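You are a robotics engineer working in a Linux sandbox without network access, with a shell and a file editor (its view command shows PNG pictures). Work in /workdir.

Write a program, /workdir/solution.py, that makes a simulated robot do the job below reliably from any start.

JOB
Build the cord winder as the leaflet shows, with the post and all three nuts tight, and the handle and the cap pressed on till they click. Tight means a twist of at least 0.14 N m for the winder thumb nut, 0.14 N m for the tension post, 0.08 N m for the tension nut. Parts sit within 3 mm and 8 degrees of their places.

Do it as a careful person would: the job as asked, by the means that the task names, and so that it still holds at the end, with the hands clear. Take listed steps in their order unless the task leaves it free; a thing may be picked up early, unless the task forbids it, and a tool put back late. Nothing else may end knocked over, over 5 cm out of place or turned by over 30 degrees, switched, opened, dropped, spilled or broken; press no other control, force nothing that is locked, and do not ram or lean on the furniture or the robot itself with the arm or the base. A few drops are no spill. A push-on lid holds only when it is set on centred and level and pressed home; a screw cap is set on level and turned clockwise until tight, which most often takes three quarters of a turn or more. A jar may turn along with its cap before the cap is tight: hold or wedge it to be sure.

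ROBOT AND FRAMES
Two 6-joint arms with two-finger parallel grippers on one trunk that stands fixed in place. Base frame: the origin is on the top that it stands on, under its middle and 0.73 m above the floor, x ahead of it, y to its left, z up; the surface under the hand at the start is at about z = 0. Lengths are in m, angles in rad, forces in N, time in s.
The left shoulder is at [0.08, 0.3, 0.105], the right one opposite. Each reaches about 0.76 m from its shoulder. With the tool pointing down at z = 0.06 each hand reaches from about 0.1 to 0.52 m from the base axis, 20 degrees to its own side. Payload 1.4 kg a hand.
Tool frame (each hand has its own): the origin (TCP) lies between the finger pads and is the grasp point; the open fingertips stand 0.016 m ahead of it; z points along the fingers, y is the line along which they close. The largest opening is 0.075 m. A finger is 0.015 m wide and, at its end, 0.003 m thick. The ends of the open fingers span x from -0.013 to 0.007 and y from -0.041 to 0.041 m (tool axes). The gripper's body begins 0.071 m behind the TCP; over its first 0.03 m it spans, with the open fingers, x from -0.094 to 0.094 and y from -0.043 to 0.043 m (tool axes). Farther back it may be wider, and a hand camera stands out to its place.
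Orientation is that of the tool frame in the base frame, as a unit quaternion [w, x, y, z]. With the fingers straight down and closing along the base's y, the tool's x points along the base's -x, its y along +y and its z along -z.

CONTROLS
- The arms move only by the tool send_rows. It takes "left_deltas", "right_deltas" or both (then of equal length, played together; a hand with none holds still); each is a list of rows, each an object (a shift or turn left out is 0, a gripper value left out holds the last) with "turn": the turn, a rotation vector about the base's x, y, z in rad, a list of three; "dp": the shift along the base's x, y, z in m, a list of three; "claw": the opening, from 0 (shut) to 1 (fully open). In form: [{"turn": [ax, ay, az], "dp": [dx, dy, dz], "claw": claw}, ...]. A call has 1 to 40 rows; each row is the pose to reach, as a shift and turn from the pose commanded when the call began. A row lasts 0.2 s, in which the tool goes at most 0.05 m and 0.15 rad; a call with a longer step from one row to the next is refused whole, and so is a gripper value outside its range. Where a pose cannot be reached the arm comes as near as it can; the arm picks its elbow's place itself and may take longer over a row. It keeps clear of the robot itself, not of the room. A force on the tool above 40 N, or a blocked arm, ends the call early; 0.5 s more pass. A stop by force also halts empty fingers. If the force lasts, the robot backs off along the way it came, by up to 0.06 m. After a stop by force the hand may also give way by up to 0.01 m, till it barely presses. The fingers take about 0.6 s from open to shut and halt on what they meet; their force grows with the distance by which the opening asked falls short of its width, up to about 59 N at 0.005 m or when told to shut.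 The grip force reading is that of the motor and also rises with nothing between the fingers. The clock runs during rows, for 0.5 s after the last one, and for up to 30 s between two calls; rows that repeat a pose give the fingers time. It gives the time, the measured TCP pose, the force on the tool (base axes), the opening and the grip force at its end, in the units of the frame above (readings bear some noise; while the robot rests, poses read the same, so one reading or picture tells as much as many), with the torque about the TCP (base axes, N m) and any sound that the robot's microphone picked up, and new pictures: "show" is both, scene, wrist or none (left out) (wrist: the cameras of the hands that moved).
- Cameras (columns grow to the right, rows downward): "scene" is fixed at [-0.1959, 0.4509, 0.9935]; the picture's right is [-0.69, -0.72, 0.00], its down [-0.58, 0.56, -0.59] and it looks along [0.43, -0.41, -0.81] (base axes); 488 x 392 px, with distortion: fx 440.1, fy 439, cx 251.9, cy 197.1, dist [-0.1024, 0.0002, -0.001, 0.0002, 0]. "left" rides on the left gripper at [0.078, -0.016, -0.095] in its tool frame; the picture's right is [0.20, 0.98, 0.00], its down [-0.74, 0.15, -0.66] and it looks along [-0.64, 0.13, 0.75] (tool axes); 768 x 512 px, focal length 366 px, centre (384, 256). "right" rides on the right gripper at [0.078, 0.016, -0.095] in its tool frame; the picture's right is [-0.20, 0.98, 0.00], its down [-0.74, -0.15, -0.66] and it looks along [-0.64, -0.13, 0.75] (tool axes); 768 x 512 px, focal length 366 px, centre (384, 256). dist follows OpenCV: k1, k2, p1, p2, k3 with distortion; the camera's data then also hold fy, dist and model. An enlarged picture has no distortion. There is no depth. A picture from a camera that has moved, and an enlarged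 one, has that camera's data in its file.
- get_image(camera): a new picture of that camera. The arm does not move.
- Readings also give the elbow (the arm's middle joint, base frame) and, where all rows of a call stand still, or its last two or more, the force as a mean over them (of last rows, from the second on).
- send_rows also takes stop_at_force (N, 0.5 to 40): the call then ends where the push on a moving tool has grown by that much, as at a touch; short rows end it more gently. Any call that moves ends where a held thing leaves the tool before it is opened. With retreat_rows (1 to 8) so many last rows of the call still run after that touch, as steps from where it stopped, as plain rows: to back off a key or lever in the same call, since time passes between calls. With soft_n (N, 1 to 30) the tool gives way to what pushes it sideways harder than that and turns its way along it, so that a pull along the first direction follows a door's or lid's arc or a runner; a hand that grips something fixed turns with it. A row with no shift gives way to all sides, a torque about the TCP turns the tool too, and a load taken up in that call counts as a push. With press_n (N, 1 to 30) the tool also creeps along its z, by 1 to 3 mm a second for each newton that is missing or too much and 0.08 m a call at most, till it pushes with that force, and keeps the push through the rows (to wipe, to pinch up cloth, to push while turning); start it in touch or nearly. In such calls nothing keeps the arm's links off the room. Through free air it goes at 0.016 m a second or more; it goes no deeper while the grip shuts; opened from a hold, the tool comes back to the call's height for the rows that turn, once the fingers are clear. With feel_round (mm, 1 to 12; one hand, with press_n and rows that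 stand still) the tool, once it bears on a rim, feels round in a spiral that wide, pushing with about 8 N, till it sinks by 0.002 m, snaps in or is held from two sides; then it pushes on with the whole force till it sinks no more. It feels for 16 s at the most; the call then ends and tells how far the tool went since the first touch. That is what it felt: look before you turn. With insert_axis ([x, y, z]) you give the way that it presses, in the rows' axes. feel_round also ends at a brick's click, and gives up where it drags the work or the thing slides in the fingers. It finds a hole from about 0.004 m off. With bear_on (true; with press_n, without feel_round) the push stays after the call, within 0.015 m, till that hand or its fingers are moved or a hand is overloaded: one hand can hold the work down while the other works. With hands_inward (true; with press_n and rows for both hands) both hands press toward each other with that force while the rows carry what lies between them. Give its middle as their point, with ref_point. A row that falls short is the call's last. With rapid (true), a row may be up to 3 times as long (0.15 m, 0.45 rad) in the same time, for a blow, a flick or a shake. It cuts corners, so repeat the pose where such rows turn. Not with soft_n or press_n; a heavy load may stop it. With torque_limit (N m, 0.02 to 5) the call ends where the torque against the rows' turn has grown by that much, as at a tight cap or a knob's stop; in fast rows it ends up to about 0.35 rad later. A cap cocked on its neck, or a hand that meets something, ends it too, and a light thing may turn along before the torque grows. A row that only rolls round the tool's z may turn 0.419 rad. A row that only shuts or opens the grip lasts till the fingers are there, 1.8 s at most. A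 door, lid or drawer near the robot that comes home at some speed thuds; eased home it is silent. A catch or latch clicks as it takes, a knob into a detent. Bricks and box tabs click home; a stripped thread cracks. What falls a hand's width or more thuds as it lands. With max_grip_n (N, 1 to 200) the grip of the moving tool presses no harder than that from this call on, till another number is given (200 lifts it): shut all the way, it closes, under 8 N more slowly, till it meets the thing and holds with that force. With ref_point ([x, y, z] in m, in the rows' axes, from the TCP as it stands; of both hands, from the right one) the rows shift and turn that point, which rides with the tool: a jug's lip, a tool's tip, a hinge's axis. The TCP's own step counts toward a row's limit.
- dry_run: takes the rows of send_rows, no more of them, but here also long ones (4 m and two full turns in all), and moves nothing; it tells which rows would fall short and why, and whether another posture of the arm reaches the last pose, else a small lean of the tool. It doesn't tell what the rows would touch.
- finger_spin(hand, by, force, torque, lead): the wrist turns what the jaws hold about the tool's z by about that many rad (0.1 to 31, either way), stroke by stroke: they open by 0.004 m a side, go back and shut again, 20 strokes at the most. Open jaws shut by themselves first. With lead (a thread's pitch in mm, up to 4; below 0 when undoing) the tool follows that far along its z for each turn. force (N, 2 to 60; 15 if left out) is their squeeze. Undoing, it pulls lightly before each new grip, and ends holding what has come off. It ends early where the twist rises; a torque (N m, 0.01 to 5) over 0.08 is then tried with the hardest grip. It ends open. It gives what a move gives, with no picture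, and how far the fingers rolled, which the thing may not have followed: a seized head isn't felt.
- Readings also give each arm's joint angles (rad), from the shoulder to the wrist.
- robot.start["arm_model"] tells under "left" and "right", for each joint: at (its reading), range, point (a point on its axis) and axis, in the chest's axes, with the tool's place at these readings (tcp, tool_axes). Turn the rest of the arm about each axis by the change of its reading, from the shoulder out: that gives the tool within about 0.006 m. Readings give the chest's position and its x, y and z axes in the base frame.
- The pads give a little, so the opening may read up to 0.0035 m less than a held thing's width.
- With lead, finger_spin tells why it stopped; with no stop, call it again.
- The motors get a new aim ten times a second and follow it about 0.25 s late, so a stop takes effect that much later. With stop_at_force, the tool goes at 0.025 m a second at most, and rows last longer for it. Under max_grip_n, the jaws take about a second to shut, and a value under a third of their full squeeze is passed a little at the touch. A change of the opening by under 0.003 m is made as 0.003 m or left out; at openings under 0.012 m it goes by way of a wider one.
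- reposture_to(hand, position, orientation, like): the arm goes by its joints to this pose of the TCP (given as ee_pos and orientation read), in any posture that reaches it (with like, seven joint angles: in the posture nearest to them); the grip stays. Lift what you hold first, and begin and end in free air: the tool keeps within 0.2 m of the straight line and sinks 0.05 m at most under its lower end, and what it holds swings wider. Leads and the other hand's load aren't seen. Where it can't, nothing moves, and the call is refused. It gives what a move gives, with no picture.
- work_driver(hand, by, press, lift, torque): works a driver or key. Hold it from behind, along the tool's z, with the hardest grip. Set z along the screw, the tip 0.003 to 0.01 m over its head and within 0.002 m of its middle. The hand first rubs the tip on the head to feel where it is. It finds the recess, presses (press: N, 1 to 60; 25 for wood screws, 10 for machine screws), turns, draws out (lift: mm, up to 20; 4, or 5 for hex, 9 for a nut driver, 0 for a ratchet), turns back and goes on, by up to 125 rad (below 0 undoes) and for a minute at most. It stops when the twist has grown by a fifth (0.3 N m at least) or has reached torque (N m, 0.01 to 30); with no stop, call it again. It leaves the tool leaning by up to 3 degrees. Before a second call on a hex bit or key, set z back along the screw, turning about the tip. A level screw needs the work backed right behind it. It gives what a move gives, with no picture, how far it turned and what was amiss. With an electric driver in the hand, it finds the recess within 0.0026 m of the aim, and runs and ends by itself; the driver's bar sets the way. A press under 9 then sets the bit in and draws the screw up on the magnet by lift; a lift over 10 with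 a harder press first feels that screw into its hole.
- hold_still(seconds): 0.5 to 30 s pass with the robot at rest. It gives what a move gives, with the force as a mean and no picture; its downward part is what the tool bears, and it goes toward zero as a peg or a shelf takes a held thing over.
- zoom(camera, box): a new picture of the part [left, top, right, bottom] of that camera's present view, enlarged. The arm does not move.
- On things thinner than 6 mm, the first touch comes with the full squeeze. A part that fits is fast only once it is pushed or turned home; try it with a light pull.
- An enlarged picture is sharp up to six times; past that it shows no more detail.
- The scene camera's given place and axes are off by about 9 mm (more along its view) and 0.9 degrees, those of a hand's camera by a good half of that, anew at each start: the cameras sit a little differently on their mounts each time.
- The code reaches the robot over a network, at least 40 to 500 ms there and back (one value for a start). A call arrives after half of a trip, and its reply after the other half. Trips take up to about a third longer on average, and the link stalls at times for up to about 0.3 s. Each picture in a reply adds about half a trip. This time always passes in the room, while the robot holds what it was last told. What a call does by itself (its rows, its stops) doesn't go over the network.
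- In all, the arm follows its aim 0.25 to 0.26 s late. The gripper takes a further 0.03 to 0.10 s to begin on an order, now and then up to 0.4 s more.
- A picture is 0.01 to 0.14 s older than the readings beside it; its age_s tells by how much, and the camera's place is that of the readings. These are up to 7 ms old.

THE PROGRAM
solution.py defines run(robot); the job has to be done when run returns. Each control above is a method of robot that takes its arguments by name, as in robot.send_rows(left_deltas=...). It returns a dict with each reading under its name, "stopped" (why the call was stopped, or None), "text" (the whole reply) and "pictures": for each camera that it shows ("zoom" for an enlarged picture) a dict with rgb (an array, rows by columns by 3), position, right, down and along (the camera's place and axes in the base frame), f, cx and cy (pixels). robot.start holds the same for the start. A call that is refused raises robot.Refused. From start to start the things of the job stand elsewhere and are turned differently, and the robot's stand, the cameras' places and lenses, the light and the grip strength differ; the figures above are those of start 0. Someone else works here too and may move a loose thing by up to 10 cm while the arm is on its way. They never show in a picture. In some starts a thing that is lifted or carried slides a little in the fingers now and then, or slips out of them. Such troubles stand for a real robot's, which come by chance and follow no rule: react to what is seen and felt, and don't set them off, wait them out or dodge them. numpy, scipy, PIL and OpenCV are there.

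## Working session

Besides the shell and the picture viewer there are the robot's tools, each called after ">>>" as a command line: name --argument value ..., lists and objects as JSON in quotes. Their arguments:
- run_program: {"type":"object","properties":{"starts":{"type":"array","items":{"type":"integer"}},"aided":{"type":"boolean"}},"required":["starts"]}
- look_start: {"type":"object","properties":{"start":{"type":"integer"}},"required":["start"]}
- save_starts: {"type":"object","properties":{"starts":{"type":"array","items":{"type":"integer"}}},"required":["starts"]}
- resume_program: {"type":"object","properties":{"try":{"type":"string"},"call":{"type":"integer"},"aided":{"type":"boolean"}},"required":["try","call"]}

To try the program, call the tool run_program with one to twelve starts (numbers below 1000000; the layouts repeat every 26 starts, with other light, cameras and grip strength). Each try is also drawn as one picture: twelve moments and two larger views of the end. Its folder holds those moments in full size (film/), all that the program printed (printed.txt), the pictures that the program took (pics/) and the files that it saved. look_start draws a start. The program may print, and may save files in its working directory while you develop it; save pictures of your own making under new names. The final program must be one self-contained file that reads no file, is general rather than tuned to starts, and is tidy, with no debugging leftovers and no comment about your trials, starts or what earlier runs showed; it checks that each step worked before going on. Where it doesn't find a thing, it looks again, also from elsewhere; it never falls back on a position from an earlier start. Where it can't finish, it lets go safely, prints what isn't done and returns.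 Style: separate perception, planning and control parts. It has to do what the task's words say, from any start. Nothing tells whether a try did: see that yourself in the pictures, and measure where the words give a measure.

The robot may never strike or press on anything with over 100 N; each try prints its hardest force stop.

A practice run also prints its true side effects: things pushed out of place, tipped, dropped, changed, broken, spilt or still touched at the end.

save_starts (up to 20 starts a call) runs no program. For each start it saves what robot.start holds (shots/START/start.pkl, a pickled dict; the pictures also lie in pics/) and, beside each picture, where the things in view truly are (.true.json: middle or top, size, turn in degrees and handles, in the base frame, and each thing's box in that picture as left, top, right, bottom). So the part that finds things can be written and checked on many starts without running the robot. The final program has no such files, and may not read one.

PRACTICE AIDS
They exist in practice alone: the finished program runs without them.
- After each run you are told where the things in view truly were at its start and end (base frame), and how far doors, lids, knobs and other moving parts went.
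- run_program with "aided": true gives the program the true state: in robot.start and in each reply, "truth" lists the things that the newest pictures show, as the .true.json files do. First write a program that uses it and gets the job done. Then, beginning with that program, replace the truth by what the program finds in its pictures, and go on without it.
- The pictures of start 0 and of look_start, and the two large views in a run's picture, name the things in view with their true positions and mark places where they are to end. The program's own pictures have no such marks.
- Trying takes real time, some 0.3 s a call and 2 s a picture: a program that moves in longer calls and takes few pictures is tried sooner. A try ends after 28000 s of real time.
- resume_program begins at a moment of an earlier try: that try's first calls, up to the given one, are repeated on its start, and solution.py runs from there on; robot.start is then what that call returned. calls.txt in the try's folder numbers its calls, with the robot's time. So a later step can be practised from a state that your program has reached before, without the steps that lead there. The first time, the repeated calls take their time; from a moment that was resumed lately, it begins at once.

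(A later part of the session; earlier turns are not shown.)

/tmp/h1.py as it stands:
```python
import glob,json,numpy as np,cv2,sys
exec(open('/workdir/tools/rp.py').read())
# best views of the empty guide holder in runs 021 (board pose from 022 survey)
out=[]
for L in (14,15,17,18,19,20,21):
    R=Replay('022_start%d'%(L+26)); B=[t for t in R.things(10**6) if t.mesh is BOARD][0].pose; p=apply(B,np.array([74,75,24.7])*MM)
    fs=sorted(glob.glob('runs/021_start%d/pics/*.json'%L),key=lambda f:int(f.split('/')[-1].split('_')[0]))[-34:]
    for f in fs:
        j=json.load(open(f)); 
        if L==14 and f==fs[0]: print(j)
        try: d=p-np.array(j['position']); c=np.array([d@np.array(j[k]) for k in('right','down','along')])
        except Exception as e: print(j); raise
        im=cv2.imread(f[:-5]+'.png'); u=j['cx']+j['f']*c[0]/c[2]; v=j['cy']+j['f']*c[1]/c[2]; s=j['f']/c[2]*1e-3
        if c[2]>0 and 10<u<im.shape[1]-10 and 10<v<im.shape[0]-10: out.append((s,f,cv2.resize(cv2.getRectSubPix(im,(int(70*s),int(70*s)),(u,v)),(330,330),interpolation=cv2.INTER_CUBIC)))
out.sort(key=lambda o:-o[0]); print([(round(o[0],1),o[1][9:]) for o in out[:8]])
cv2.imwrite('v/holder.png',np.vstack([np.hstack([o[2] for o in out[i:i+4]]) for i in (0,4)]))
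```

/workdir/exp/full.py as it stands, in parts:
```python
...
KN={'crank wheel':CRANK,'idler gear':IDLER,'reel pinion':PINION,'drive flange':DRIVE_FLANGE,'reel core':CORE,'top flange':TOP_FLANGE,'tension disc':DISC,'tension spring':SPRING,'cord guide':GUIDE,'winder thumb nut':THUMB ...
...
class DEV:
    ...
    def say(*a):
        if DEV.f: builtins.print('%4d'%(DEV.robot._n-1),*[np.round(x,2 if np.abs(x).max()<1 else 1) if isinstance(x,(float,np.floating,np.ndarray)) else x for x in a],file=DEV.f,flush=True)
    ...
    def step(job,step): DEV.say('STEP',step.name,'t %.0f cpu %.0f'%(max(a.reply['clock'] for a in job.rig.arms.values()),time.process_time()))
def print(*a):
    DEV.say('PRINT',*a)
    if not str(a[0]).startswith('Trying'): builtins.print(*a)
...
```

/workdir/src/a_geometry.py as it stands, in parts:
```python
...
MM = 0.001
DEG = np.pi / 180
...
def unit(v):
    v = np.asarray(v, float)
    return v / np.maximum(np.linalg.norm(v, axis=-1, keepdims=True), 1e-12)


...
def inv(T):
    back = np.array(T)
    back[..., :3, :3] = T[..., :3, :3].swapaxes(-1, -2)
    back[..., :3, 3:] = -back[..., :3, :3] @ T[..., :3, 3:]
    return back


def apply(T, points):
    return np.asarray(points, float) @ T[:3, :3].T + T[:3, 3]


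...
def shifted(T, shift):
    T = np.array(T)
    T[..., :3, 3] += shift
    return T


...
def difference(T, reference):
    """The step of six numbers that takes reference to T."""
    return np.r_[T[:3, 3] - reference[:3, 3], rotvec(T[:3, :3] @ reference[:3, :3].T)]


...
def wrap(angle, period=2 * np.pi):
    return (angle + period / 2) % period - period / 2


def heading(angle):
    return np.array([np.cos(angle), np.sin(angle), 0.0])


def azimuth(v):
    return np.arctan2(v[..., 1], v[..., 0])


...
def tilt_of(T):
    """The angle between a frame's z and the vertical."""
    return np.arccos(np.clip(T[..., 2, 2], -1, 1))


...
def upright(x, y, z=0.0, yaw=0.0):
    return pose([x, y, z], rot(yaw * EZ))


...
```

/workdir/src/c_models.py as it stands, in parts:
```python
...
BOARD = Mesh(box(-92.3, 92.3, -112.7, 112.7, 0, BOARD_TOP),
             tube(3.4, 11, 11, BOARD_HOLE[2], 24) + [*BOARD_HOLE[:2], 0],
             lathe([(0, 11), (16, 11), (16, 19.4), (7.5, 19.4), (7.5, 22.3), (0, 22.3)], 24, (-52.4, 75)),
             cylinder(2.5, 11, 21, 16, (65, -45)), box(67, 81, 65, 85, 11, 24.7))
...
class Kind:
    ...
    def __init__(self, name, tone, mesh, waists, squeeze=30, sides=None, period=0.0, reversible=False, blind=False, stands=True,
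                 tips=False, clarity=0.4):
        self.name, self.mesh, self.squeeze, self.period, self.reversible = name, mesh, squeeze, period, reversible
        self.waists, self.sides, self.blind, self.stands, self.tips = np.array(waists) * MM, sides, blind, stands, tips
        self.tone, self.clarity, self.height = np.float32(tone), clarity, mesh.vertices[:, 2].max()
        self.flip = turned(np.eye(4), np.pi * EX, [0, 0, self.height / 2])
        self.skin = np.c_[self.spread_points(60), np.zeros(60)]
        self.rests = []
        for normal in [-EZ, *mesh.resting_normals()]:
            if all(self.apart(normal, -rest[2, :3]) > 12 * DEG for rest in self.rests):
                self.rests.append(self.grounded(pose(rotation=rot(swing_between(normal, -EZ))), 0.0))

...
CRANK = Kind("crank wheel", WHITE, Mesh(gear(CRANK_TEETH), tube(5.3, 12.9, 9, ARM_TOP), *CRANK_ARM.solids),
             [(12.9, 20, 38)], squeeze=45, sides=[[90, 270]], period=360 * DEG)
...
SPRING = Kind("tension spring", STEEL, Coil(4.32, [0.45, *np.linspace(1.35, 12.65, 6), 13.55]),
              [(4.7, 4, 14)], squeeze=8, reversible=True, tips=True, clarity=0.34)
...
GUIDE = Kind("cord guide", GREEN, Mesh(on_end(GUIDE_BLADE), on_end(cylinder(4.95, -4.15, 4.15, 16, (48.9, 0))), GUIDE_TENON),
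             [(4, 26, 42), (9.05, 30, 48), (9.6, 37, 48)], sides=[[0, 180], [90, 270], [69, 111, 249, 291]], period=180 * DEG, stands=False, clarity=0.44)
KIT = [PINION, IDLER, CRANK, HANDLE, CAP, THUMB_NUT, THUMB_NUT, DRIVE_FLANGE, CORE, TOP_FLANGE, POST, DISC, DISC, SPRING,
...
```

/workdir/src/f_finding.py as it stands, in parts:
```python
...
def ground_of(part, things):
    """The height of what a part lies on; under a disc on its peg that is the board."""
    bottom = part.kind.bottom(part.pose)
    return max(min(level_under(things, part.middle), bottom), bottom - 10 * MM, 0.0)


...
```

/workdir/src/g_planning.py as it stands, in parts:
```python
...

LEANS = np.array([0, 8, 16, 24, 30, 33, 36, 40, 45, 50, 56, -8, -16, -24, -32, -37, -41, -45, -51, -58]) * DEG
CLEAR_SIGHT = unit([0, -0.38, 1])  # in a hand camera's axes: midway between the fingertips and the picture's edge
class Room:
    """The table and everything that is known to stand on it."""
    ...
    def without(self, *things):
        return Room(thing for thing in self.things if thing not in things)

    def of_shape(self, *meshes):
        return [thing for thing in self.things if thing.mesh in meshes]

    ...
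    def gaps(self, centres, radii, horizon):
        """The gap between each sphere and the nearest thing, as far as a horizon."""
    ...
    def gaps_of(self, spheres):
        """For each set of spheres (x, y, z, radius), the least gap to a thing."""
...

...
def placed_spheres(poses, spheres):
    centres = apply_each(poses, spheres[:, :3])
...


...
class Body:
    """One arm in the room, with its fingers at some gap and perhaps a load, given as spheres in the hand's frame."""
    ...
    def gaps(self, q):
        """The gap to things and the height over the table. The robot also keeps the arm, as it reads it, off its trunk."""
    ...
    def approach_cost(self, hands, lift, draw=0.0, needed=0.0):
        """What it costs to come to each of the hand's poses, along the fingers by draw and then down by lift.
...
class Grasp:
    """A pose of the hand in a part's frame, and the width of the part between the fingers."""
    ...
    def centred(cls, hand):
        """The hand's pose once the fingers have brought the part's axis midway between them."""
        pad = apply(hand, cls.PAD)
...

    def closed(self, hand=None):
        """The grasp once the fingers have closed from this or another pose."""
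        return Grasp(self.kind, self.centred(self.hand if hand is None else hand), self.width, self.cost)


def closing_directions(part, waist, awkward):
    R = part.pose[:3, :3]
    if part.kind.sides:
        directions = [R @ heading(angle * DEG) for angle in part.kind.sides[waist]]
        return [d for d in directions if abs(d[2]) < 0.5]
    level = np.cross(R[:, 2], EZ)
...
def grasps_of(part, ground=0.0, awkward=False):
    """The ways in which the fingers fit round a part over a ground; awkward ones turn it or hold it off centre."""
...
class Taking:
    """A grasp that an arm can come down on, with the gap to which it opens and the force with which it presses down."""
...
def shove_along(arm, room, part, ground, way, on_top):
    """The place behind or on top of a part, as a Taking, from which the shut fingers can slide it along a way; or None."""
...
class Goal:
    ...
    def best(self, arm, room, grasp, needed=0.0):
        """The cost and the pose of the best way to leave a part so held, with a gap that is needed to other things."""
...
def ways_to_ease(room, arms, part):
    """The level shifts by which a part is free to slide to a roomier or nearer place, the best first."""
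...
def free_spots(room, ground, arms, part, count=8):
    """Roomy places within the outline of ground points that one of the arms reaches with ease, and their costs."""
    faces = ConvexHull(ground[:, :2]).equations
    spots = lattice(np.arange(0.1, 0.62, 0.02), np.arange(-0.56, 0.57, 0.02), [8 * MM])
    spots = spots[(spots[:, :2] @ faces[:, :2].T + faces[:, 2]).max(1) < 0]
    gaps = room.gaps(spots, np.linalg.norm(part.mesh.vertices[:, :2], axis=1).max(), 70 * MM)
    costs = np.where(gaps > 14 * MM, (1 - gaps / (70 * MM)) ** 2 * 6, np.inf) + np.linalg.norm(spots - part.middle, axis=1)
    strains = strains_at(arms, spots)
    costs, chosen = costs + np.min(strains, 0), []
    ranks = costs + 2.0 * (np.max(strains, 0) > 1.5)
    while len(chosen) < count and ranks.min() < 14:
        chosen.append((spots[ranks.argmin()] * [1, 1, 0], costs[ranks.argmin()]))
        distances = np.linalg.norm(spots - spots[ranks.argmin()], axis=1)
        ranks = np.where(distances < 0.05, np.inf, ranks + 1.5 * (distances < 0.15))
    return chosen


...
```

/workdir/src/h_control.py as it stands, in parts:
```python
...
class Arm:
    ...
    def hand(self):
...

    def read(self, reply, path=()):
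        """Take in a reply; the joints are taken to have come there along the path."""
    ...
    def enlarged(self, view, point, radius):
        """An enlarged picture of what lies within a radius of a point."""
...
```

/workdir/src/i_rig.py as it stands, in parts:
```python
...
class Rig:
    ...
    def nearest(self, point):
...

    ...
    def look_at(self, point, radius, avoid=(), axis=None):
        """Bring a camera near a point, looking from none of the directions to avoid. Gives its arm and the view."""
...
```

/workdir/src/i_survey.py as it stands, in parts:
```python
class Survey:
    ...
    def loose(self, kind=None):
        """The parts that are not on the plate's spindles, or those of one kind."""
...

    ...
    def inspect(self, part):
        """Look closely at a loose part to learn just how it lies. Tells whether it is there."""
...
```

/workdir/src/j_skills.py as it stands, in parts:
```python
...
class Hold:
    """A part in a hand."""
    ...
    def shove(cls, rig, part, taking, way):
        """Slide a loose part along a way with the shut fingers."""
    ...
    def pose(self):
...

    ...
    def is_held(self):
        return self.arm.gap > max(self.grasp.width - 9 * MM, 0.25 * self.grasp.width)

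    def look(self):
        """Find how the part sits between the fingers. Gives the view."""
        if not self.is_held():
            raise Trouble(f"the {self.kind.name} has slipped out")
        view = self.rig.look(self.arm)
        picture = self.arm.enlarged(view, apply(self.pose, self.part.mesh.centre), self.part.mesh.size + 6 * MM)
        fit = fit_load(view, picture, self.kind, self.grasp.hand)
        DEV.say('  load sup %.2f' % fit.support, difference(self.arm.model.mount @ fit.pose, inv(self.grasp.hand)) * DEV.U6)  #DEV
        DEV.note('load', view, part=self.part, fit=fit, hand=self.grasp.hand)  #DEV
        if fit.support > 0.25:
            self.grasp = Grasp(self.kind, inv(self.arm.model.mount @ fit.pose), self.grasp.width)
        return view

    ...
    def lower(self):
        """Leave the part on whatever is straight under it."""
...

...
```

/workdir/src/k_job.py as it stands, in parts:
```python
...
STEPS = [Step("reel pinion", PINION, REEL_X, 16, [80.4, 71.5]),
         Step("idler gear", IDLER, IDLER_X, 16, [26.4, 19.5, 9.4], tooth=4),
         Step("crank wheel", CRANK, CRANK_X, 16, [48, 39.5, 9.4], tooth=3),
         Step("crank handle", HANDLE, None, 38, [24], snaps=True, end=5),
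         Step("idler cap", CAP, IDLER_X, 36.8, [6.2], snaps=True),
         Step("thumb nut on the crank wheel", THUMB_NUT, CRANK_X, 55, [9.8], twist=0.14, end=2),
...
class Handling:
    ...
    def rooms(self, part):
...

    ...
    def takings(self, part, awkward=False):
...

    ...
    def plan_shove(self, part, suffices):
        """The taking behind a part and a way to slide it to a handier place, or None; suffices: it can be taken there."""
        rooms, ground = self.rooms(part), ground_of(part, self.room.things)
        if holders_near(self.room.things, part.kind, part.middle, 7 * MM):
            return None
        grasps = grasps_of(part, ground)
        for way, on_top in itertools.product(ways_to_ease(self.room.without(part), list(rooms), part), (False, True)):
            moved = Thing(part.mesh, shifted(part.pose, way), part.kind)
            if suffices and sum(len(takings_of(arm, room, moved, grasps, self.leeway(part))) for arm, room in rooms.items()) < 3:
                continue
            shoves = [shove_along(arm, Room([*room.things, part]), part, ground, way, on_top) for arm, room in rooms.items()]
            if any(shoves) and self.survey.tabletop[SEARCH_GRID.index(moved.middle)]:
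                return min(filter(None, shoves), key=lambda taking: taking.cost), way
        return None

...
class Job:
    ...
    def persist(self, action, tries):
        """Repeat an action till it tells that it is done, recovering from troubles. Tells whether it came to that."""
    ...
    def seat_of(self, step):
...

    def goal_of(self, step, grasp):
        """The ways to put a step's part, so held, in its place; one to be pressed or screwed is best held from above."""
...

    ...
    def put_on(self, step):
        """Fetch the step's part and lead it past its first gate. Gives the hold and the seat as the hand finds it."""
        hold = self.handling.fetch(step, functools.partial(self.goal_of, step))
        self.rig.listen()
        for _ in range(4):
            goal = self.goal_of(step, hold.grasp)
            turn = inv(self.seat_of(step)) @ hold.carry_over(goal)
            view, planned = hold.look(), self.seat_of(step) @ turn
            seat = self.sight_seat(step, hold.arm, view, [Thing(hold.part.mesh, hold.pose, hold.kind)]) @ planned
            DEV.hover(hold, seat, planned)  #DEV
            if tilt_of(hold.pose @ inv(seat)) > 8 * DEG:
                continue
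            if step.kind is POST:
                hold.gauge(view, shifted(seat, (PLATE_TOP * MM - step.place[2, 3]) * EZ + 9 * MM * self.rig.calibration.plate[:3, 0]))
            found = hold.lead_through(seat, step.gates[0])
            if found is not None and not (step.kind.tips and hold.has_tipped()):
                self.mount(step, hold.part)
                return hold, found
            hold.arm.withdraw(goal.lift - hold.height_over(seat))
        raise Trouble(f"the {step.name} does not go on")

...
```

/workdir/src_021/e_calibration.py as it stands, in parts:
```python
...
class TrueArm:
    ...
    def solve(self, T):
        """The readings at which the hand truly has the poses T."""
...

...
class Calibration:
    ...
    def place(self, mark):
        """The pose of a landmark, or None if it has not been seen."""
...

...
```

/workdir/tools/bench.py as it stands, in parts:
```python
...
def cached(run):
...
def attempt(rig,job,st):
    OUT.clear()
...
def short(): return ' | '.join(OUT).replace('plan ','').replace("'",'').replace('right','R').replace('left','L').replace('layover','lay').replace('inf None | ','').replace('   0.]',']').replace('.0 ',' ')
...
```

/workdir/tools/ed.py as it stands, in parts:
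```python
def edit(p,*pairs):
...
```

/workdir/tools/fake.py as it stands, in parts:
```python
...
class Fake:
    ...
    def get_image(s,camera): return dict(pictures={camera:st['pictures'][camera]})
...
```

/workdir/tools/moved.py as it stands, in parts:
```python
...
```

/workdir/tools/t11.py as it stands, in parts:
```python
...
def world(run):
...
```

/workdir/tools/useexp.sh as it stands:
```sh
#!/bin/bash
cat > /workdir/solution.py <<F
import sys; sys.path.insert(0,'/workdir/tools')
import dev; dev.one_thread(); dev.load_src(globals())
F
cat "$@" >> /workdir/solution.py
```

View /workdir/v/holder.png

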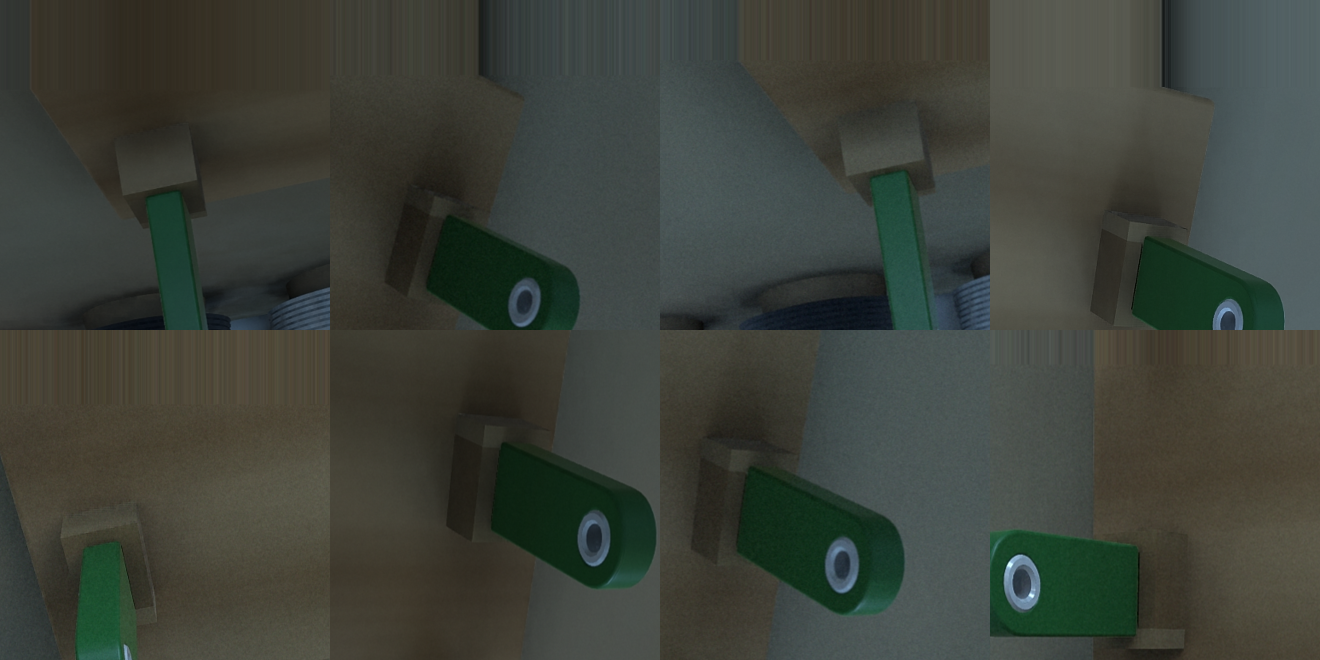

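```bash
cd /workdir && sed -i 's/\[-34:\]/[-13:]/; s/70\*s/44*s/g; s/(14,15,17,18,19,20,21)/(14,15,17,18,19,20,21)/' /tmp/h1.py && sed -i "s/cv2.imwrite('v\/holder.png',np.vstack(\(.*\)))$/cv2.imwrite('v\/holder.png',np.clip(2.0*np.vstack(\1),0,255).astype(np.uint8))/" /tmp/h1.py && python /tmp/h1.py 2>&1 | tail -1 | cut -c1-700
```

```text
[(np.float64(5.5), 'start20/pics/1035_zoom.json'), (np.float64(4.9), 'start15/pics/1021_zoom.json'), (np.float64(3.2), 'start14/pics/1100_right.json'), (np.float64(2.8), 'start18/pics/1249_right.json'), (np.float64(1.8), 'start20/pics/1061_right.json'), (np.float64(1.5), 'start17/pics/1141_right.json'), (np.float64(1.5), 'start17/pics/1130_right.json'), (np.float64(1.4), 'start19/pics/967_right.json')]
```

View /workdir/v/holder.png

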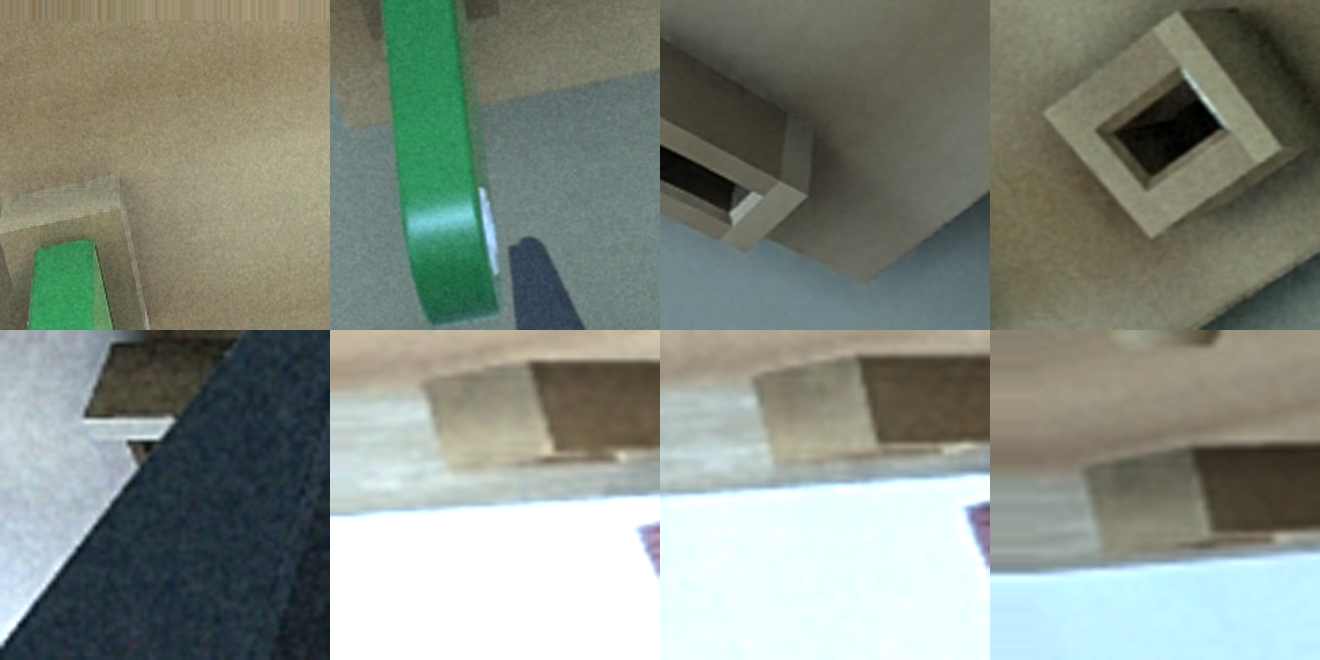

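```bash
cd /workdir && cat > /tmp/d2.py <<'E'
import sys; sys.argv=['x']; __name__='y'
exec(open('/workdir/tools/bench.py').read())
P=builtins.print
rig,job=world('022_start50'); part=job.survey.loose(GUIDE)[0]; st=STEPS[14]
for s in STEPS[:14]:
    p=min(job.survey.loose(s.kind),key=lambda p:-p.pose[2,2]*s.place[2,2]); p.pose=job.seat_of(s)@upright(0,0,0,np.pi*(s.kind is CRANK)); job.placed[s]=p; job.survey.mounted.add(p)
arm=rig.arms['right'].model; room=job.handling.rooms(part)[arm]
leans=-np.arange(48,72,2)
for h in (38,44,50):
  for ang in (135,142,150,165,170,173,176,180):
    closing=heading(ang*DEG); out=[]
    for lean in leans:
        along=rot(closing*lean*DEG)@-EZ; R=np.c_[np.cross(closing,along),closing,along]
        g=Grasp(GUIDE,pose(h*MM*EZ-R@Grasp.PAD,R),12*MM); c=job.goal_of(st,g).best(arm,room,g)[0]
        c1=Body(arm,room,25*MM).approach_cost((part.pose@g.hand)[None],Taking.LIFT,Taking.DRAW)[0]
        if c+c1<np.inf: out.append((int(lean),round(float(c1),1),round(float(c),1)))
        if ang==180 and lean in(-58,-64): q=arm.solve(part.pose@g.hand); P('    q',np.round(q,2).tolist(),np.round(Body(arm,room,25*MM).gaps(q),4).tolist())
    P(h,ang,out)
P(arm.kinematics.lower.tolist(),arm.kinematics.upper.tolist())
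E
python /tmp/d2.py | sed 's/np.float64//g'
```

```text
38 135 []
38 142 []
38 150 [(-48, 1.9, 2.1), (-50, 1.1, 2.3), (-52, 0.9, 2.6), (-54, 0.7, 3.0), (-56, 0.6, 3.4), (-58, 0.6, 3.8)]
38 165 [(-54, 2.0, 2.5), (-56, 1.2, 2.7), (-58, 0.9, 2.9)]
38 170 [(-58, 1.7, 2.9)]
38 173 []
38 176 []
    q [-0.15, nan, nan, nan, 0.83, 0.79] [0.03, nan]
    q [-0.17, 1.24, -1.12, -0.9, 0.91, 0.72] [-0.0135, -0.0015]
38 180 []
44 135 [(-48, 1.1, 4.1), (-50, 0.8, 4.6), (-52, 0.7, 5.0)]
44 142 [(-48, 1.3, 2.2), (-50, 0.9, 2.4), (-52, 0.8, 2.5), (-54, 0.7, 2.7), (-56, 0.6, 3.0), (-58, 0.5, 3.3)]
44 150 [(-48, 2.4, 2.1), (-50, 1.2, 2.2), (-52, 0.9, 2.4), (-54, 0.8, 2.5), (-56, 0.7, 2.7), (-58, 0.6, 2.9), (-60, 0.5, 3.1)]
44 165 [(-54, 2.5, 2.5), (-56, 1.3, 2.7), (-58, 1.0, 2.9), (-60, 0.8, 3.1)]
44 170 [(-58, 1.9, 2.9), (-60, 1.2, 3.1)]
44 173 [(-60, 2.2, 3.1)]
44 176 []
    q [-0.15, nan, nan, nan, 0.83, 0.79] [0.03, nan]
    q [-0.17, 1.26, -1.18, -0.86, 0.91, 0.72] [-0.0075, 0.0045]
44 180 []
50 135 [(-48, 1.2, 2.2), (-50, 0.9, 2.6), (-52, 0.7, 3.0), (-54, 0.6, 3.5), (-56, 0.6, 4.0)]
50 142 [(-48, 1.5, 2.1), (-50, 1.0, 2.2), (-52, 0.8, 2.4), (-54, 0.7, 2.5), (-56, 0.6, 2.7), (-58, 0.5, 2.9), (-60, 0.5, 3.1), (-62, 0.5, 3.3)]
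50 150 [(-50, 1.4, 2.2), (-52, 1.0, 2.4), (-54, 0.8, 2.5), (-56, 0.7, 2.7), (-58, 0.6, 2.9), (-60, 0.5, 3.1), (-62, 0.5, 3.3)]
50 165 [(-56, 1.5, 2.7), (-58, 1.1, 2.9), (-60, 0.9, 3.1), (-62, 0.7, 3.3)]
50 170 [(-58, 2.3, 2.9), (-60, 1.3, 3.1), (-62, 1.0, 3.3)]
50 173 [(-62, 1.5, 3.3)]
50 176 []
    q [-0.15, nan, nan, nan, 0.83, 0.79] [0.03, nan]
    q [-0.17, nan, nan, nan, 0.91, 0.72] [0.03, nan]
50 180 []
[-2.58309, -1.53589, -1.5358863267948966, -3.1066863267948968, -1.5358936732051034, -2.05949] [3.01942, 2.05949, 1.4835336732051037, -0.03490632679489658, 1.5358863267948966, 2.05949]
```

```bash
cd /workdir && grep -n "^def wrap" -A4 src/a_geometry.py && grep -n "^def turned" -A5 src/a_geometry.py && python - <<'E'
exec(open('/workdir/tools/ed.py').read())
edit('g_planning.py',
("-41, -45, -51, -58]) * DEG","-41, -45, -50, -54, -58]) * DEG"),
('''        return Grasp(self.kind, self.centred(self.hand if hand is None else hand), self.width, self.cost)
''','''        return Grasp(self.kind, self.centred(self.hand if hand is None else hand), self.width, self.cost)

    def at_gap(self, gap):
        """The grasp as the fingers' gap tells it; a cord guide that was taken across its corners may have turned flat."""
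        if self.kind is not GUIDE or gap > self.width - 5.5 * MM:
            return self
        return Grasp(GUIDE, upright(0, 0, 0, -wrap(azimuth(self.hand[:3, 1]), np.pi)) @ self.hand, 2 * GUIDE.waists[0, 0])
'''))
edit('c_models.py',
("""             [(4, 26, 42), (9.05, 30, 48), (9.6, 37, 48)], sides=[[0, 180], [90, 270], [69, 111, 249, 291]], period""",
"""             [(4, 26, 42), (9.05, 30, 48), (9.45, 37, 48), (8.35, 37, 48)],
             sides=[[0, 180], [90, 270], [58, 122, 238, 302], [38, 142, 218, 322]], period"""))
edit('j_skills.py',
("""        return self.arm.gap > max(self.grasp.width - 9 * MM, 0.25 * self.grasp.width)
""","""        width = self.grasp.at_gap(self.arm.gap).width
        return self.arm.gap > max(width - 9 * MM, 0.25 * width)
"""),
("""        view = self.rig.look(self.arm)
        picture = self.arm.enlarged(view, apply(self.pose""","""        view, self.grasp = self.rig.look(self.arm), self.grasp.at_gap(self.arm.gap)
        picture = self.arm.enlarged(view, apply(self.pose"""))
edit('k_job.py',
("""            if tilt_of(hold.pose @ inv(seat)) > 8 * DEG:
""","""            if np.linalg.norm(difference(hold.pose, seat)[3:] * [1, 1, 0.4 * bool(step.kind.sides)]) > 8 * DEG:
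"""))
E
cat > /tmp/d4.py <<'E'
import sys; sys.argv=['x']; __name__='y'
exec(open('/workdir/tools/bench.py').read())
P=builtins.print
for gap in (0,1,2,4):
  rig,job=cached('022_start49'); part=job.survey.loose(SPRING)[0]; B=rig.room.of_shape(BOARD)[0].pose
  for s in STEPS[:13]:
    p=min(job.survey.loose(s.kind),key=lambda p:-p.pose[2,2]*s.place[2,2]); p.pose=job.seat_of(s)@upright(0,0,0,np.pi*(s.kind is CRANK)); job.placed[s]=p; job.survey.mounted.add(p)
  part.pose=B@pose(np.array([97+gap,-80,0])*MM); 
  T=job.handling.takings(part,True); P(gap,len(job.handling.takings(part)),len(T),[(round(t.grasp.lean/DEG),round(float(t.cost),1),np.round(apply(t.grasp.hand,Grasp.PAD)*1e3,1).tolist()) for t in T[:3]])
  attempt(rig,job,STEPS[13]); P(short())
E
python /tmp/d4.py & python tools/t11.py 0 022_start50; wait
```

```text
117:def wrap(angle, period=2 * np.pi):
118-    return (angle + period / 2) % period - period / 2
119-
120-
121-def heading(angle):
87:def turned(T, vector, about=None):
88-    """T turned by a rotation vector (outer axes) about a point, by default its own origin."""
89-    about = T[:3, 3] if about is None else np.asarray(about, float)
90-    R = rot(vector)
91-    return pose(about + R @ (T[:3, 3] - about), R @ T[:3, :3])
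92-
0 0 4 [(32, 4.7, [4.7, 0.1, 12.9]), (37, 4.7, [4.4, 0.1, 13.3]), (41, 4.8, [4.1, 0.1, 13.6])]
8 (R, 24)
1 0 15 [(37, 2.9, [2.4, 0.1, 12.7]), (32, 2.9, [2.5, 0.1, 12.5]), (41, 2.9, [2.3, 0.0, 12.8])]
6.2 (R, 32)
2 0 17 [(37, 2.5, [2.4, 0.1, 12.7]), (32, 2.5, [2.5, 0.1, 12.5]), (41, 2.6, [2.3, 0.0, 12.8])]
5.8 (R, 32)
4 4 39 [(37, 1.6, [0.0, -0.0, 12.7]), (41, 1.6, [0.0, 0.0, 12.8]), (32, 1.7, [0.0, -0.0, 12.5])]
5 (R, 32)
022_start50   reel pinion (2s): aside tension post R 90 | 3.2 (R, 16)
  crank handle (3s): 10.5 (R, 106) lay | 6.9 (L, 45)
  cord guide (0s): 12.8 (R, 50)
```

```bash
cd /workdir && cat > exp/drag.py <<'E'
def _truth(self,part,near):
    arm,view=self.rig.look_at(near,part.mesh.size); r=arm.robot.get_image(camera=arm.side)
    c=[th for th in r.get('truth',[]) if KN.get(th['name']) is part.kind]
    return min(c,key=lambda th:np.linalg.norm(th['centre']-near)) if c else None
def _drag(self,part):
    if not self.survey.inspect(part): return True
    H=self.handling; rooms,ground=H.rooms(part),ground_of(part,self.room.things); o=self.rig.nearest(part.middle).kinematics.origin; r=np.linalg.norm((part.middle-o)[:2])
    for a in (0,30,-30,60,-60,90,-90,135,-135,180):
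        way=60*MM*heading(azimuth(o-part.middle)+a*DEG+np.pi*(r<0.25))
        if self.room.without(part).gaps_of(placed_spheres(np.array([shifted(part.pose,s*way+3*MM*EZ*(ground>0)) for s in np.linspace(0.1,1.2,12)]),part.kind.skin)).min()<2*MM: continue
        T=[t for arm,room in rooms.items() if (t:=shove_along(arm,Room([*room.things,part]),part,ground,way,True))]
        if T: break
    else: builtins.print('no way',part.kind.name); return True
    t=min(T,key=lambda t:t.cost); lean=180-tilt_of(part.pose@t.grasp.hand)/DEG
    a=_truth(self,part,part.middle); DEV.say('DRAG',part.kind.name); Hold.shove(self.rig,part,t,way); b=_truth(self,part,part.middle)
    d=(np.array(b['centre'])-a['centre'])*1e3 if a and b else np.zeros(3)*np.nan
    builtins.print('%s r %.0f lean %.0f went %.0f side %.0f tilt %s>%s'%(part.kind.name,r*1e3,lean,d@unit(way),d@np.cross(EZ,unit(way)),a and a['tilt'],b and b['tilt']))
    self.survey.inspect(part); return True
def _build(self):
    DEV.step(self,STEPS[14]); self.persist(self.clear_plate,4)
    builtins.print('guide',self.persist(functools.partial(self.advance,STEPS[14]),3))
    far=lambda p:-min(np.linalg.norm((p.middle-a.kinematics.origin)[:2]) for a in self.rig.arms.values())
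    for part in sorted((p for p in self.survey.loose() if p.kind not in(DISC,GUIDE,PINION)),key=far)[:8]:
        self.persist(functools.partial(_drag,self,part),1)
Job.build=_build
Job.finish=lambda self:self.persist(self.rest,3)
E
tools/useexp.sh exp/full.py exp/drag.py && python -c "exec(open('/workdir/solution.py').read())" && (nohup python tools/bench.py 0 400 > /tmp/bench0.txt 2>&1 &)
```

```text
(no output)
```

>>> run_program --starts '[65,68,75,76]' --aided true

```text
start 65: the program ran to its end; ended at 544 s after 331 calls; force stops 0; side effects: none; picture: runs/024_start65/film.png
truly, at the start (base frame, m): crank wheel middle [0.188, 0.115, 0.031], turned 51.0 degrees; idler gear middle [0.128, -0.136, 0.01], turned -137.0 degrees; reel pinion middle [0.33, 0.062, 0.035], turned 156.0 degrees; drive flange middle [0.278, -0.216, 0.006], turned -156.0 degrees; reel core middle [0.565, -0.296, 0.034], turned 131.0 degrees; top flange middle [0.756, -0.272, 0.006], turned 130.0 degrees; tension disc middle [0.422, -0.334, 0.02], turned -41.0 degrees; tension disc middle [0.471, -0.377, 0.023], turned -41.0 degrees; tension spring middle [0.733, -0.349, 0.007], turned 148.0 degrees; cord guide middle [0.594, -0.331, 0.041], turned -41.0 degrees; winder thumb nut middle [0.585, -0.43, 0.007], turned 99.0 degrees; crank handle middle [-0.001, 0.107, 0.009], turned -99.0 degrees; tension post middle [0.375, -0.176, 0.023], turned -112.0 degrees; tension nut middle [0.531, -0.143, 0.007], turned -9.0 degrees; winder parts board middle [0.489, -0.338, 0.013], turned -41.0 degrees; cord winder leaflet middle [0.507, 0.15, 0.133], turned -45.0 degrees
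truly, at the end (base frame, m): crank wheel middle [0.188, 0.115, 0.031], turned 51.0 degrees; reel pinion middle [0.33, 0.062, 0.035], turned 156.0 degrees; drive flange middle [0.278, -0.216, 0.006], turned -156.0 degrees; reel core middle [0.503, -0.322, 0.034], turned 131.0 degrees; top flange middle [0.693, -0.275, 0.006], turned 119.0 degrees; tension disc middle [0.422, -0.334, 0.02], turned -41.0 degrees; tension disc middle [0.471, -0.377, 0.023], turned -41.0 degrees; tension spring middle [0.725, -0.349, 0.005], turned 86.0 degrees; cord guide middle [0.433, -0.178, 0.031], turned -45.0 degrees; winder thumb nut middle [0.587, -0.435, 0.007], turned 77.0 degrees; idler cap middle [0.432, -0.036, 0.006], turned 108.0 degrees; winder thumb nut middle [0.405, -0.052, 0.01], turned 87.0 degrees; tension post middle [0.294, -0.421, 0.009], turned 121.0 degrees; tension nut middle [0.529, -0.144, 0.008], turned -18.0 degrees; winder parts board middle [0.489, -0.338, 0.013], turned -41.0 degrees; cord winder leaflet middle [0.505, 0.148, 0.133], turned -44.0 degrees
guide True
top flange r 698 lean 46 went 63 side -0 tilt 0>0
tension spring r 676 lean 42 went 8 side 0 tilt 0>90
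thumb nut r 541 lean 14 went 2 side 5 tilt 0>0
tension nut r 498 lean 14 went 1 side 2 tilt 0>43
idler cap r 477 lean 0 went 23 side 0 tilt 0>0
thumb nut r 429 lean 0 went 27 side 3 tilt 0>40
tension post r 266 lean 0 went 3 side -2 tilt 90>90
cpu 67 mem 219

start 68: the program ran to its end; ended at 559 s after 320 calls; force stops 0; side effects: none; picture: runs/024_start68/film.png
truly, at the start (base frame, m): crank wheel middle [0.434, -0.03, 0.031], turned 138.0 degrees; idler gear middle [0.085, -0.103, 0.01], turned -55.0 degrees; reel pinion middle [0.263, 0.106, 0.035], turned 72.0 degrees; drive flange middle [0.656, -0.144, 0.006], turned -122.0 degrees; reel core middle [0.4, -0.246, 0.022], turned -88.0 degrees; top flange middle [0.778, -0.294, 0.006], turned 124.0 degrees; tension disc middle [0.479, -0.325, 0.02], turned -55.0 degrees; tension disc middle [0.517, -0.378, 0.023], turned -55.0 degrees; cord guide middle [0.647, -0.361, 0.041], turned -55.0 degrees; winder thumb nut middle [0.571, -0.364, 0.019], turned 64.0 degrees; crank handle middle [0.252, -0.235, 0.009], turned 50.0 degrees; winder thumb nut middle [0.499, -0.171, 0.007], turned -37.0 degrees; tension post middle [0.52, -0.1, 0.009], turned -89.0 degrees; tension nut middle [0.48, -0.408, 0.019], turned -179.0 degrees; winder parts board middle [0.543, -0.344, 0.013], turned -55.0 degrees; cord winder leaflet middle [0.525, 0.114, 0.133], turned -47.0 degrees
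truly, at the end (base frame, m): crank wheel middle [0.468, -0.072, 0.031], turned 140.0 degrees; idler gear middle [0.085, -0.103, 0.01], turned -55.0 degrees; reel pinion middle [0.263, 0.106, 0.035], turned 72.0 degrees; drive flange middle [0.594, -0.16, 0.006], turned -123.0 degrees; reel core middle [0.357, -0.252, 0.017], turned -74.0 degrees; top flange middle [0.717, -0.296, 0.006], turned 124.0 degrees; tension disc middle [0.479, -0.325, 0.02], turned -55.0 degrees; tension disc middle [0.517, -0.378, 0.023], turned -55.0 degrees; tension spring middle [0.318, -0.307, 0.007], turned -134.0 degrees; cord guide middle [0.433, -0.179, 0.031], turned -45.0 degrees; winder thumb nut middle [0.57, -0.365, 0.019], turned 54.0 degrees; crank handle middle [0.252, -0.235, 0.009], turned 50.0 degrees; winder thumb nut middle [0.501, -0.169, 0.007], turned -44.0 degrees; tension post middle [0.523, -0.1, 0.009], turned 5.0 degrees; tension nut middle [0.475, -0.405, 0.02], turned -173.0 degrees; cord winder leaflet middle [0.525, 0.114, 0.133], turned -47.0 degrees
guide True
top flange r 729 lean 59 went 61 side 1 tilt 0>0
drive flange r 627 lean 34 went 64 side -1 tilt 0>0
thumb nut r 524 lean 14 went 0 side 1 tilt 0>0
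tension post r 512 lean 26 went 1 side 3 tilt 90>90
crank wheel r 471 lean 14 went 54 side 3 tilt 0>0
thumb nut r 468 lean 14 went -3 side 0 tilt 0>0
tension nut r 443 lean 0 went 6 side -2 tilt 0>43
reel core r 354 lean 0 went 43 side -2 tilt 0>90
cpu 76 mem 218

start 75: the program ran to its end; ended at 598 s after 320 calls; force stops 0; side effects: none; picture: runs/024_start75/film.png
truly, at the start (base frame, m): crank wheel middle [0.233, 0.147, 0.031], turned -179.0 degrees; idler gear middle [-0.001, 0.193, 0.01], turned 62.0 degrees; reel pinion middle [0.087, -0.096, 0.035], turned -92.0 degrees; drive flange middle [0.456, -0.078, 0.006], turned 129.0 degrees; reel core middle [0.24, -0.199, 0.022], turned 90.0 degrees; top flange middle [0.655, -0.434, 0.006], turned 105.0 degrees; tension disc middle [0.51, -0.258, 0.02], turned -45.0 degrees; tension disc middle [0.556, -0.304, 0.023], turned -45.0 degrees; tension spring middle [0.588, -0.392, 0.007], turned -125.0 degrees; cord guide middle [0.682, -0.267, 0.041], turned -45.0 degrees; winder thumb nut middle [0.393, -0.145, 0.021], turned 59.0 degrees; idler cap middle [0.314, 0.051, 0.006], turned -156.0 degrees; crank handle middle [0.102, -0.012, 0.009], turned 81.0 degrees; winder thumb nut middle [0.483, -0.136, 0.007], turned -56.0 degrees; tension post middle [0.576, -0.244, 0.021], turned -25.0 degrees; tension nut middle [0.711, -0.16, 0.007], turned -1.0 degrees
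truly, at the end (base frame, m): crank wheel middle [0.233, 0.147, 0.031], turned -179.0 degrees; idler gear middle [-0.001, 0.193, 0.01], turned 62.0 degrees; reel pinion middle [0.087, -0.096, 0.035], turned -92.0 degrees; drive flange middle [0.513, -0.055, 0.006], turned 132.0 degrees; reel core middle [0.24, -0.199, 0.022], turned 90.0 degrees; top flange middle [0.603, -0.446, 0.006], turned 120.0 degrees; tension disc middle [0.51, -0.258, 0.02], turned -45.0 degrees; cord guide middle [0.433, -0.178, 0.031], turned -45.0 degrees; winder thumb nut middle [0.342, -0.275, 0.007], turned -121.0 degrees; idler cap middle [0.367, -0.03, 0.009], turned 93.0 degrees; crank handle middle [0.12, -0.011, 0.009], turned -14.0 degrees; winder thumb nut middle [0.483, -0.136, 0.007], turned -55.0 degrees; tension post middle [0.566, -0.241, 0.021], turned 163.0 degrees; tension nut middle [0.717, -0.159, 0.007], turned -8.0 degrees; winder parts board middle [0.576, -0.267, 0.013], turned -46.0 degrees; cord winder leaflet middle [0.559, 0.087, 0.133], turned -43.0 degrees
guide True
tension nut r 663 lean 42 went -5 side -3 tilt 0>0
top flange r 605 lean 26 went 53 side -3 tilt 0>0
tension spring r 534 lean 14 went 1 side 1 tilt 0>0
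tension post r 513 lean 14 went 8 side 6 tilt 90>90
thumb nut r 448 lean 14 went 0 side 0 tilt 0>0
idler cap r 359 lean 0 went -95 side 20 tilt 0>92
crank handle r 290 lean 0 went 6 side 17 tilt 89>90
cpu 60 mem 219

start 76: the program ran to its end; ended at 643 s after 328 calls; force stops 0; side effects: none; picture: runs/024_start76/film.png
truly, at the start (base frame, m): crank wheel middle [0.122, 0.119, 0.031], turned 163.0 degrees; reel pinion middle [0.175, 0.002, 0.035], turned 66.0 degrees; drive flange middle [0.293, -0.146, 0.006], turned -31.0 degrees; reel core middle [0.371, -0.011, 0.022], turned 132.0 degrees; top flange middle [0.463, -0.064, 0.006], turned -166.0 degrees; tension disc middle [0.541, -0.302, 0.02], turned -37.0 degrees; tension disc middle [0.593, -0.341, 0.023], turned -37.0 degrees; tension spring middle [0.508, -0.183, 0.007], turned -178.0 degrees; cord guide middle [0.712, -0.286, 0.041], turned -37.0 degrees; winder thumb nut middle [0.541, -0.469, 0.007], turned 64.0 degrees; winder thumb nut middle [0.477, -0.429, 0.007], turned 93.0 degrees; tension post middle [0.423, -0.177, 0.023], turned 51.0 degrees; tension nut middle [0.527, -0.122, 0.007], turned -57.0 degrees; winder parts board middle [0.608, -0.301, 0.013], turned -37.0 degrees; cord winder leaflet middle [0.499, 0.143, 0.133], turned -49.0 degrees
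truly, at the end (base frame, m): crank wheel middle [0.122, 0.119, 0.031], turned 163.0 degrees; reel pinion middle [0.175, 0.002, 0.035], turned 66.0 degrees; drive flange middle [0.293, -0.146, 0.006], turned -31.0 degrees; reel core middle [0.401, -0.043, 0.017], turned -127.0 degrees; top flange middle [0.484, -0.087, 0.006], turned -166.0 degrees; tension disc middle [0.541, -0.302, 0.02], turned -37.0 degrees; tension disc middle [0.593, -0.341, 0.023], turned -37.0 degrees; tension spring middle [0.498, -0.193, 0.005], turned 121.0 degrees; cord guide middle [0.433, -0.178, 0.031], turned -45.0 degrees; winder thumb nut middle [0.528, -0.47, 0.012], turned 82.0 degrees; idler cap middle [0.044, -0.142, 0.006], turned -113.0 degrees; crank handle middle [0.237, 0.085, 0.009], turned 172.0 degrees; winder thumb nut middle [0.469, -0.396, 0.012], turned -115.0 degrees; tension post middle [0.334, -0.279, 0.009], turned 180.0 degrees; tension nut middle [0.531, -0.119, 0.007], turned -65.0 degrees; cord winder leaflet middle [0.499, 0.143, 0.133], turned -49.0 degrees
guide True
thumb nut r 506 lean 14 went 13 side -1 tilt 0>90
tension nut r 496 lean 14 went -5 side 1 tilt 0>0
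tension spring r 459 lean 0 went 14 side 0 tilt 0>90
thumb nut r 432 lean 0 went 18 side -29 tilt 0>90
reel core r 423 lean 14 went 44 side 0 tilt 0>90
crank handle r 281 lean 0 went 4 side 5 tilt 89>90
tension post r 277 lean 0 went 7 side -0 tilt 90>90
cpu 58 mem 222
```

```bash
cd /workdir && python - <<'E'
exec(open('/workdir/tools/ed.py').read())
edit('k_job.py',
("""        grasps = grasps_of(part, ground)
        for way, on_top in itertools.product(ways_to_ease(self.room.without(part), list(rooms), part), (False, True)):
""","""        grasps, broad = grasps_of(part, ground), part.kind.radius > 25 * MM and abs(part.pose[2, 2]) > 0.8 and part.kind.stands
        for way, on_top in itertools.product(ways_to_ease(self.room.without(part), list(rooms), part), (False, True)[:1 + broad]):
"""))
edit('c_models.py',
("""        self.flip = turned""","""        self.radius = np.linalg.norm(mesh.vertices[:, :2], axis=1).max()
        self.flip = turned"""))
edit('g_planning.py',("np.linalg.norm(part.mesh.vertices[:, :2], axis=1).max(), 70 * MM)","part.kind.radius, 70 * MM)"))
edit('k_job.py',(" > 0.8 and part.kind.stands\n"," > 0.8\n"))
E
python tools/moved.py 9999 024_start65 024_start76 | grep -i "leaflet\|024"; cat /tmp/bench0.txt | cut -c1-200 | grep -v "^ok" ; grep -c ^ok /tmp/bench0.txt; tail -1 /tmp/bench0.txt; grep -A22 "STEP cord" runs/024_start76/log.txt | grep -v "board sup\|plate sup" | cut -c1-170; grep -n "plan\|closed\|load\|hover\|gate\|PRINT" runs/024_start76/log.txt | cut -c1-200 | head -20
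```

```text
024_start65
   leaflet 0 [507. 150. 133.] -45.0
   cord winder leaflet 3 -> 4 [507. 150. 133.] [505. 148. 133.] -45.0 -44.0
024_start76
   leaflet 0 [499. 143. 133.] -49.0
done 400 failed 0
14
done 400 failed 0
  97 STEP cord guide t 240 cpu 36
 101  inspect tension post right [ 419.2 -179.1   22.9] 90/z13/0.51/1.00 90/z13/0.50/0.92 90/z14/0.18/-0.97 lead 0.24
 101  aside tension post right 90
 104   refit sup 0.50 [ 0.3 -1.9 -3.6] doubt 1.4
 107   touch below 2.9 0.5 [ 2.2 -0.5  8.2]
 109   closed gap 16.9 of 18.0 [1.4 1.1 1.5] [-0.8 -0.3  0.7]
 113   load sup 0.62 [-0.1 -0.   1.  -2.3  1.  -0.2]
 122  inspect cord guide right [ 709.1 -291.2   41.2] 0/z13/0.99/1.00 0/z13/0.99/0.99 0/z13/0.99/0.99 92/z4/0.38/0.06 91/z5/0.36/0.04 lead 0.71
 122  plan 10.1 ('right', 50) 
 125   refit sup 0.96 [ 0.56 -0.21  0.55] doubt 2.3
 128   touch below 37.6 None [ 1.2 -0.3  0.3]
 129   closed gap 18.3 of 18.9 [ 0.5 -1.6  3.2] [ 2.3  0.2 -0.3]
 133   load sup 0.73 [-0.77 -0.59 -0.76  0.59 -0.41 -0.1 ]
 133   hover lean 49 gap 18.3 [ 0.18 -0.39  0.26 -0.08  0.06 -0.08] true z 56 (est 55.5) tilt 0 yaw -46
 140   gate 12.0 try 0 droop -0.2 [-1.  -1.  14.9] [0.3 0.4 6.4] [-0.8  0.9  0.9] true z 37 (est 37.3) tilt 1 yaw -46
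80: 109   closed gap 16.9 of 18.0 [1.4 1.1 1.5] [-0.8 -0.3  0.7]
81: 113   load sup 0.62 [-0.1 -0.   1.  -2.3  1.  -0.2]
85: 122  plan 10.1 ('right', 50) 
90: 129   closed gap 18.3 of 18.9 [ 0.5 -1.6  3.2] [ 2.3  0.2 -0.3]
91: 133   load sup 0.73 [-0.77 -0.59 -0.76  0.59 -0.41 -0.1 ]
92: 133   hover lean 49 gap 18.3 [ 0.18 -0.39  0.26 -0.08  0.06 -0.08] true z 56 (est 55.5) tilt 0 yaw -46
93: 140   gate 12.0 try 0 droop -0.2 [-1.  -1.  14.9] [0.3 0.4 6.4] [-0.8  0.9  0.9] true z 37 (est 37.3) tilt 1 yaw -46
127: 202 PRINT Trying again, as the top flange is not where it was
```

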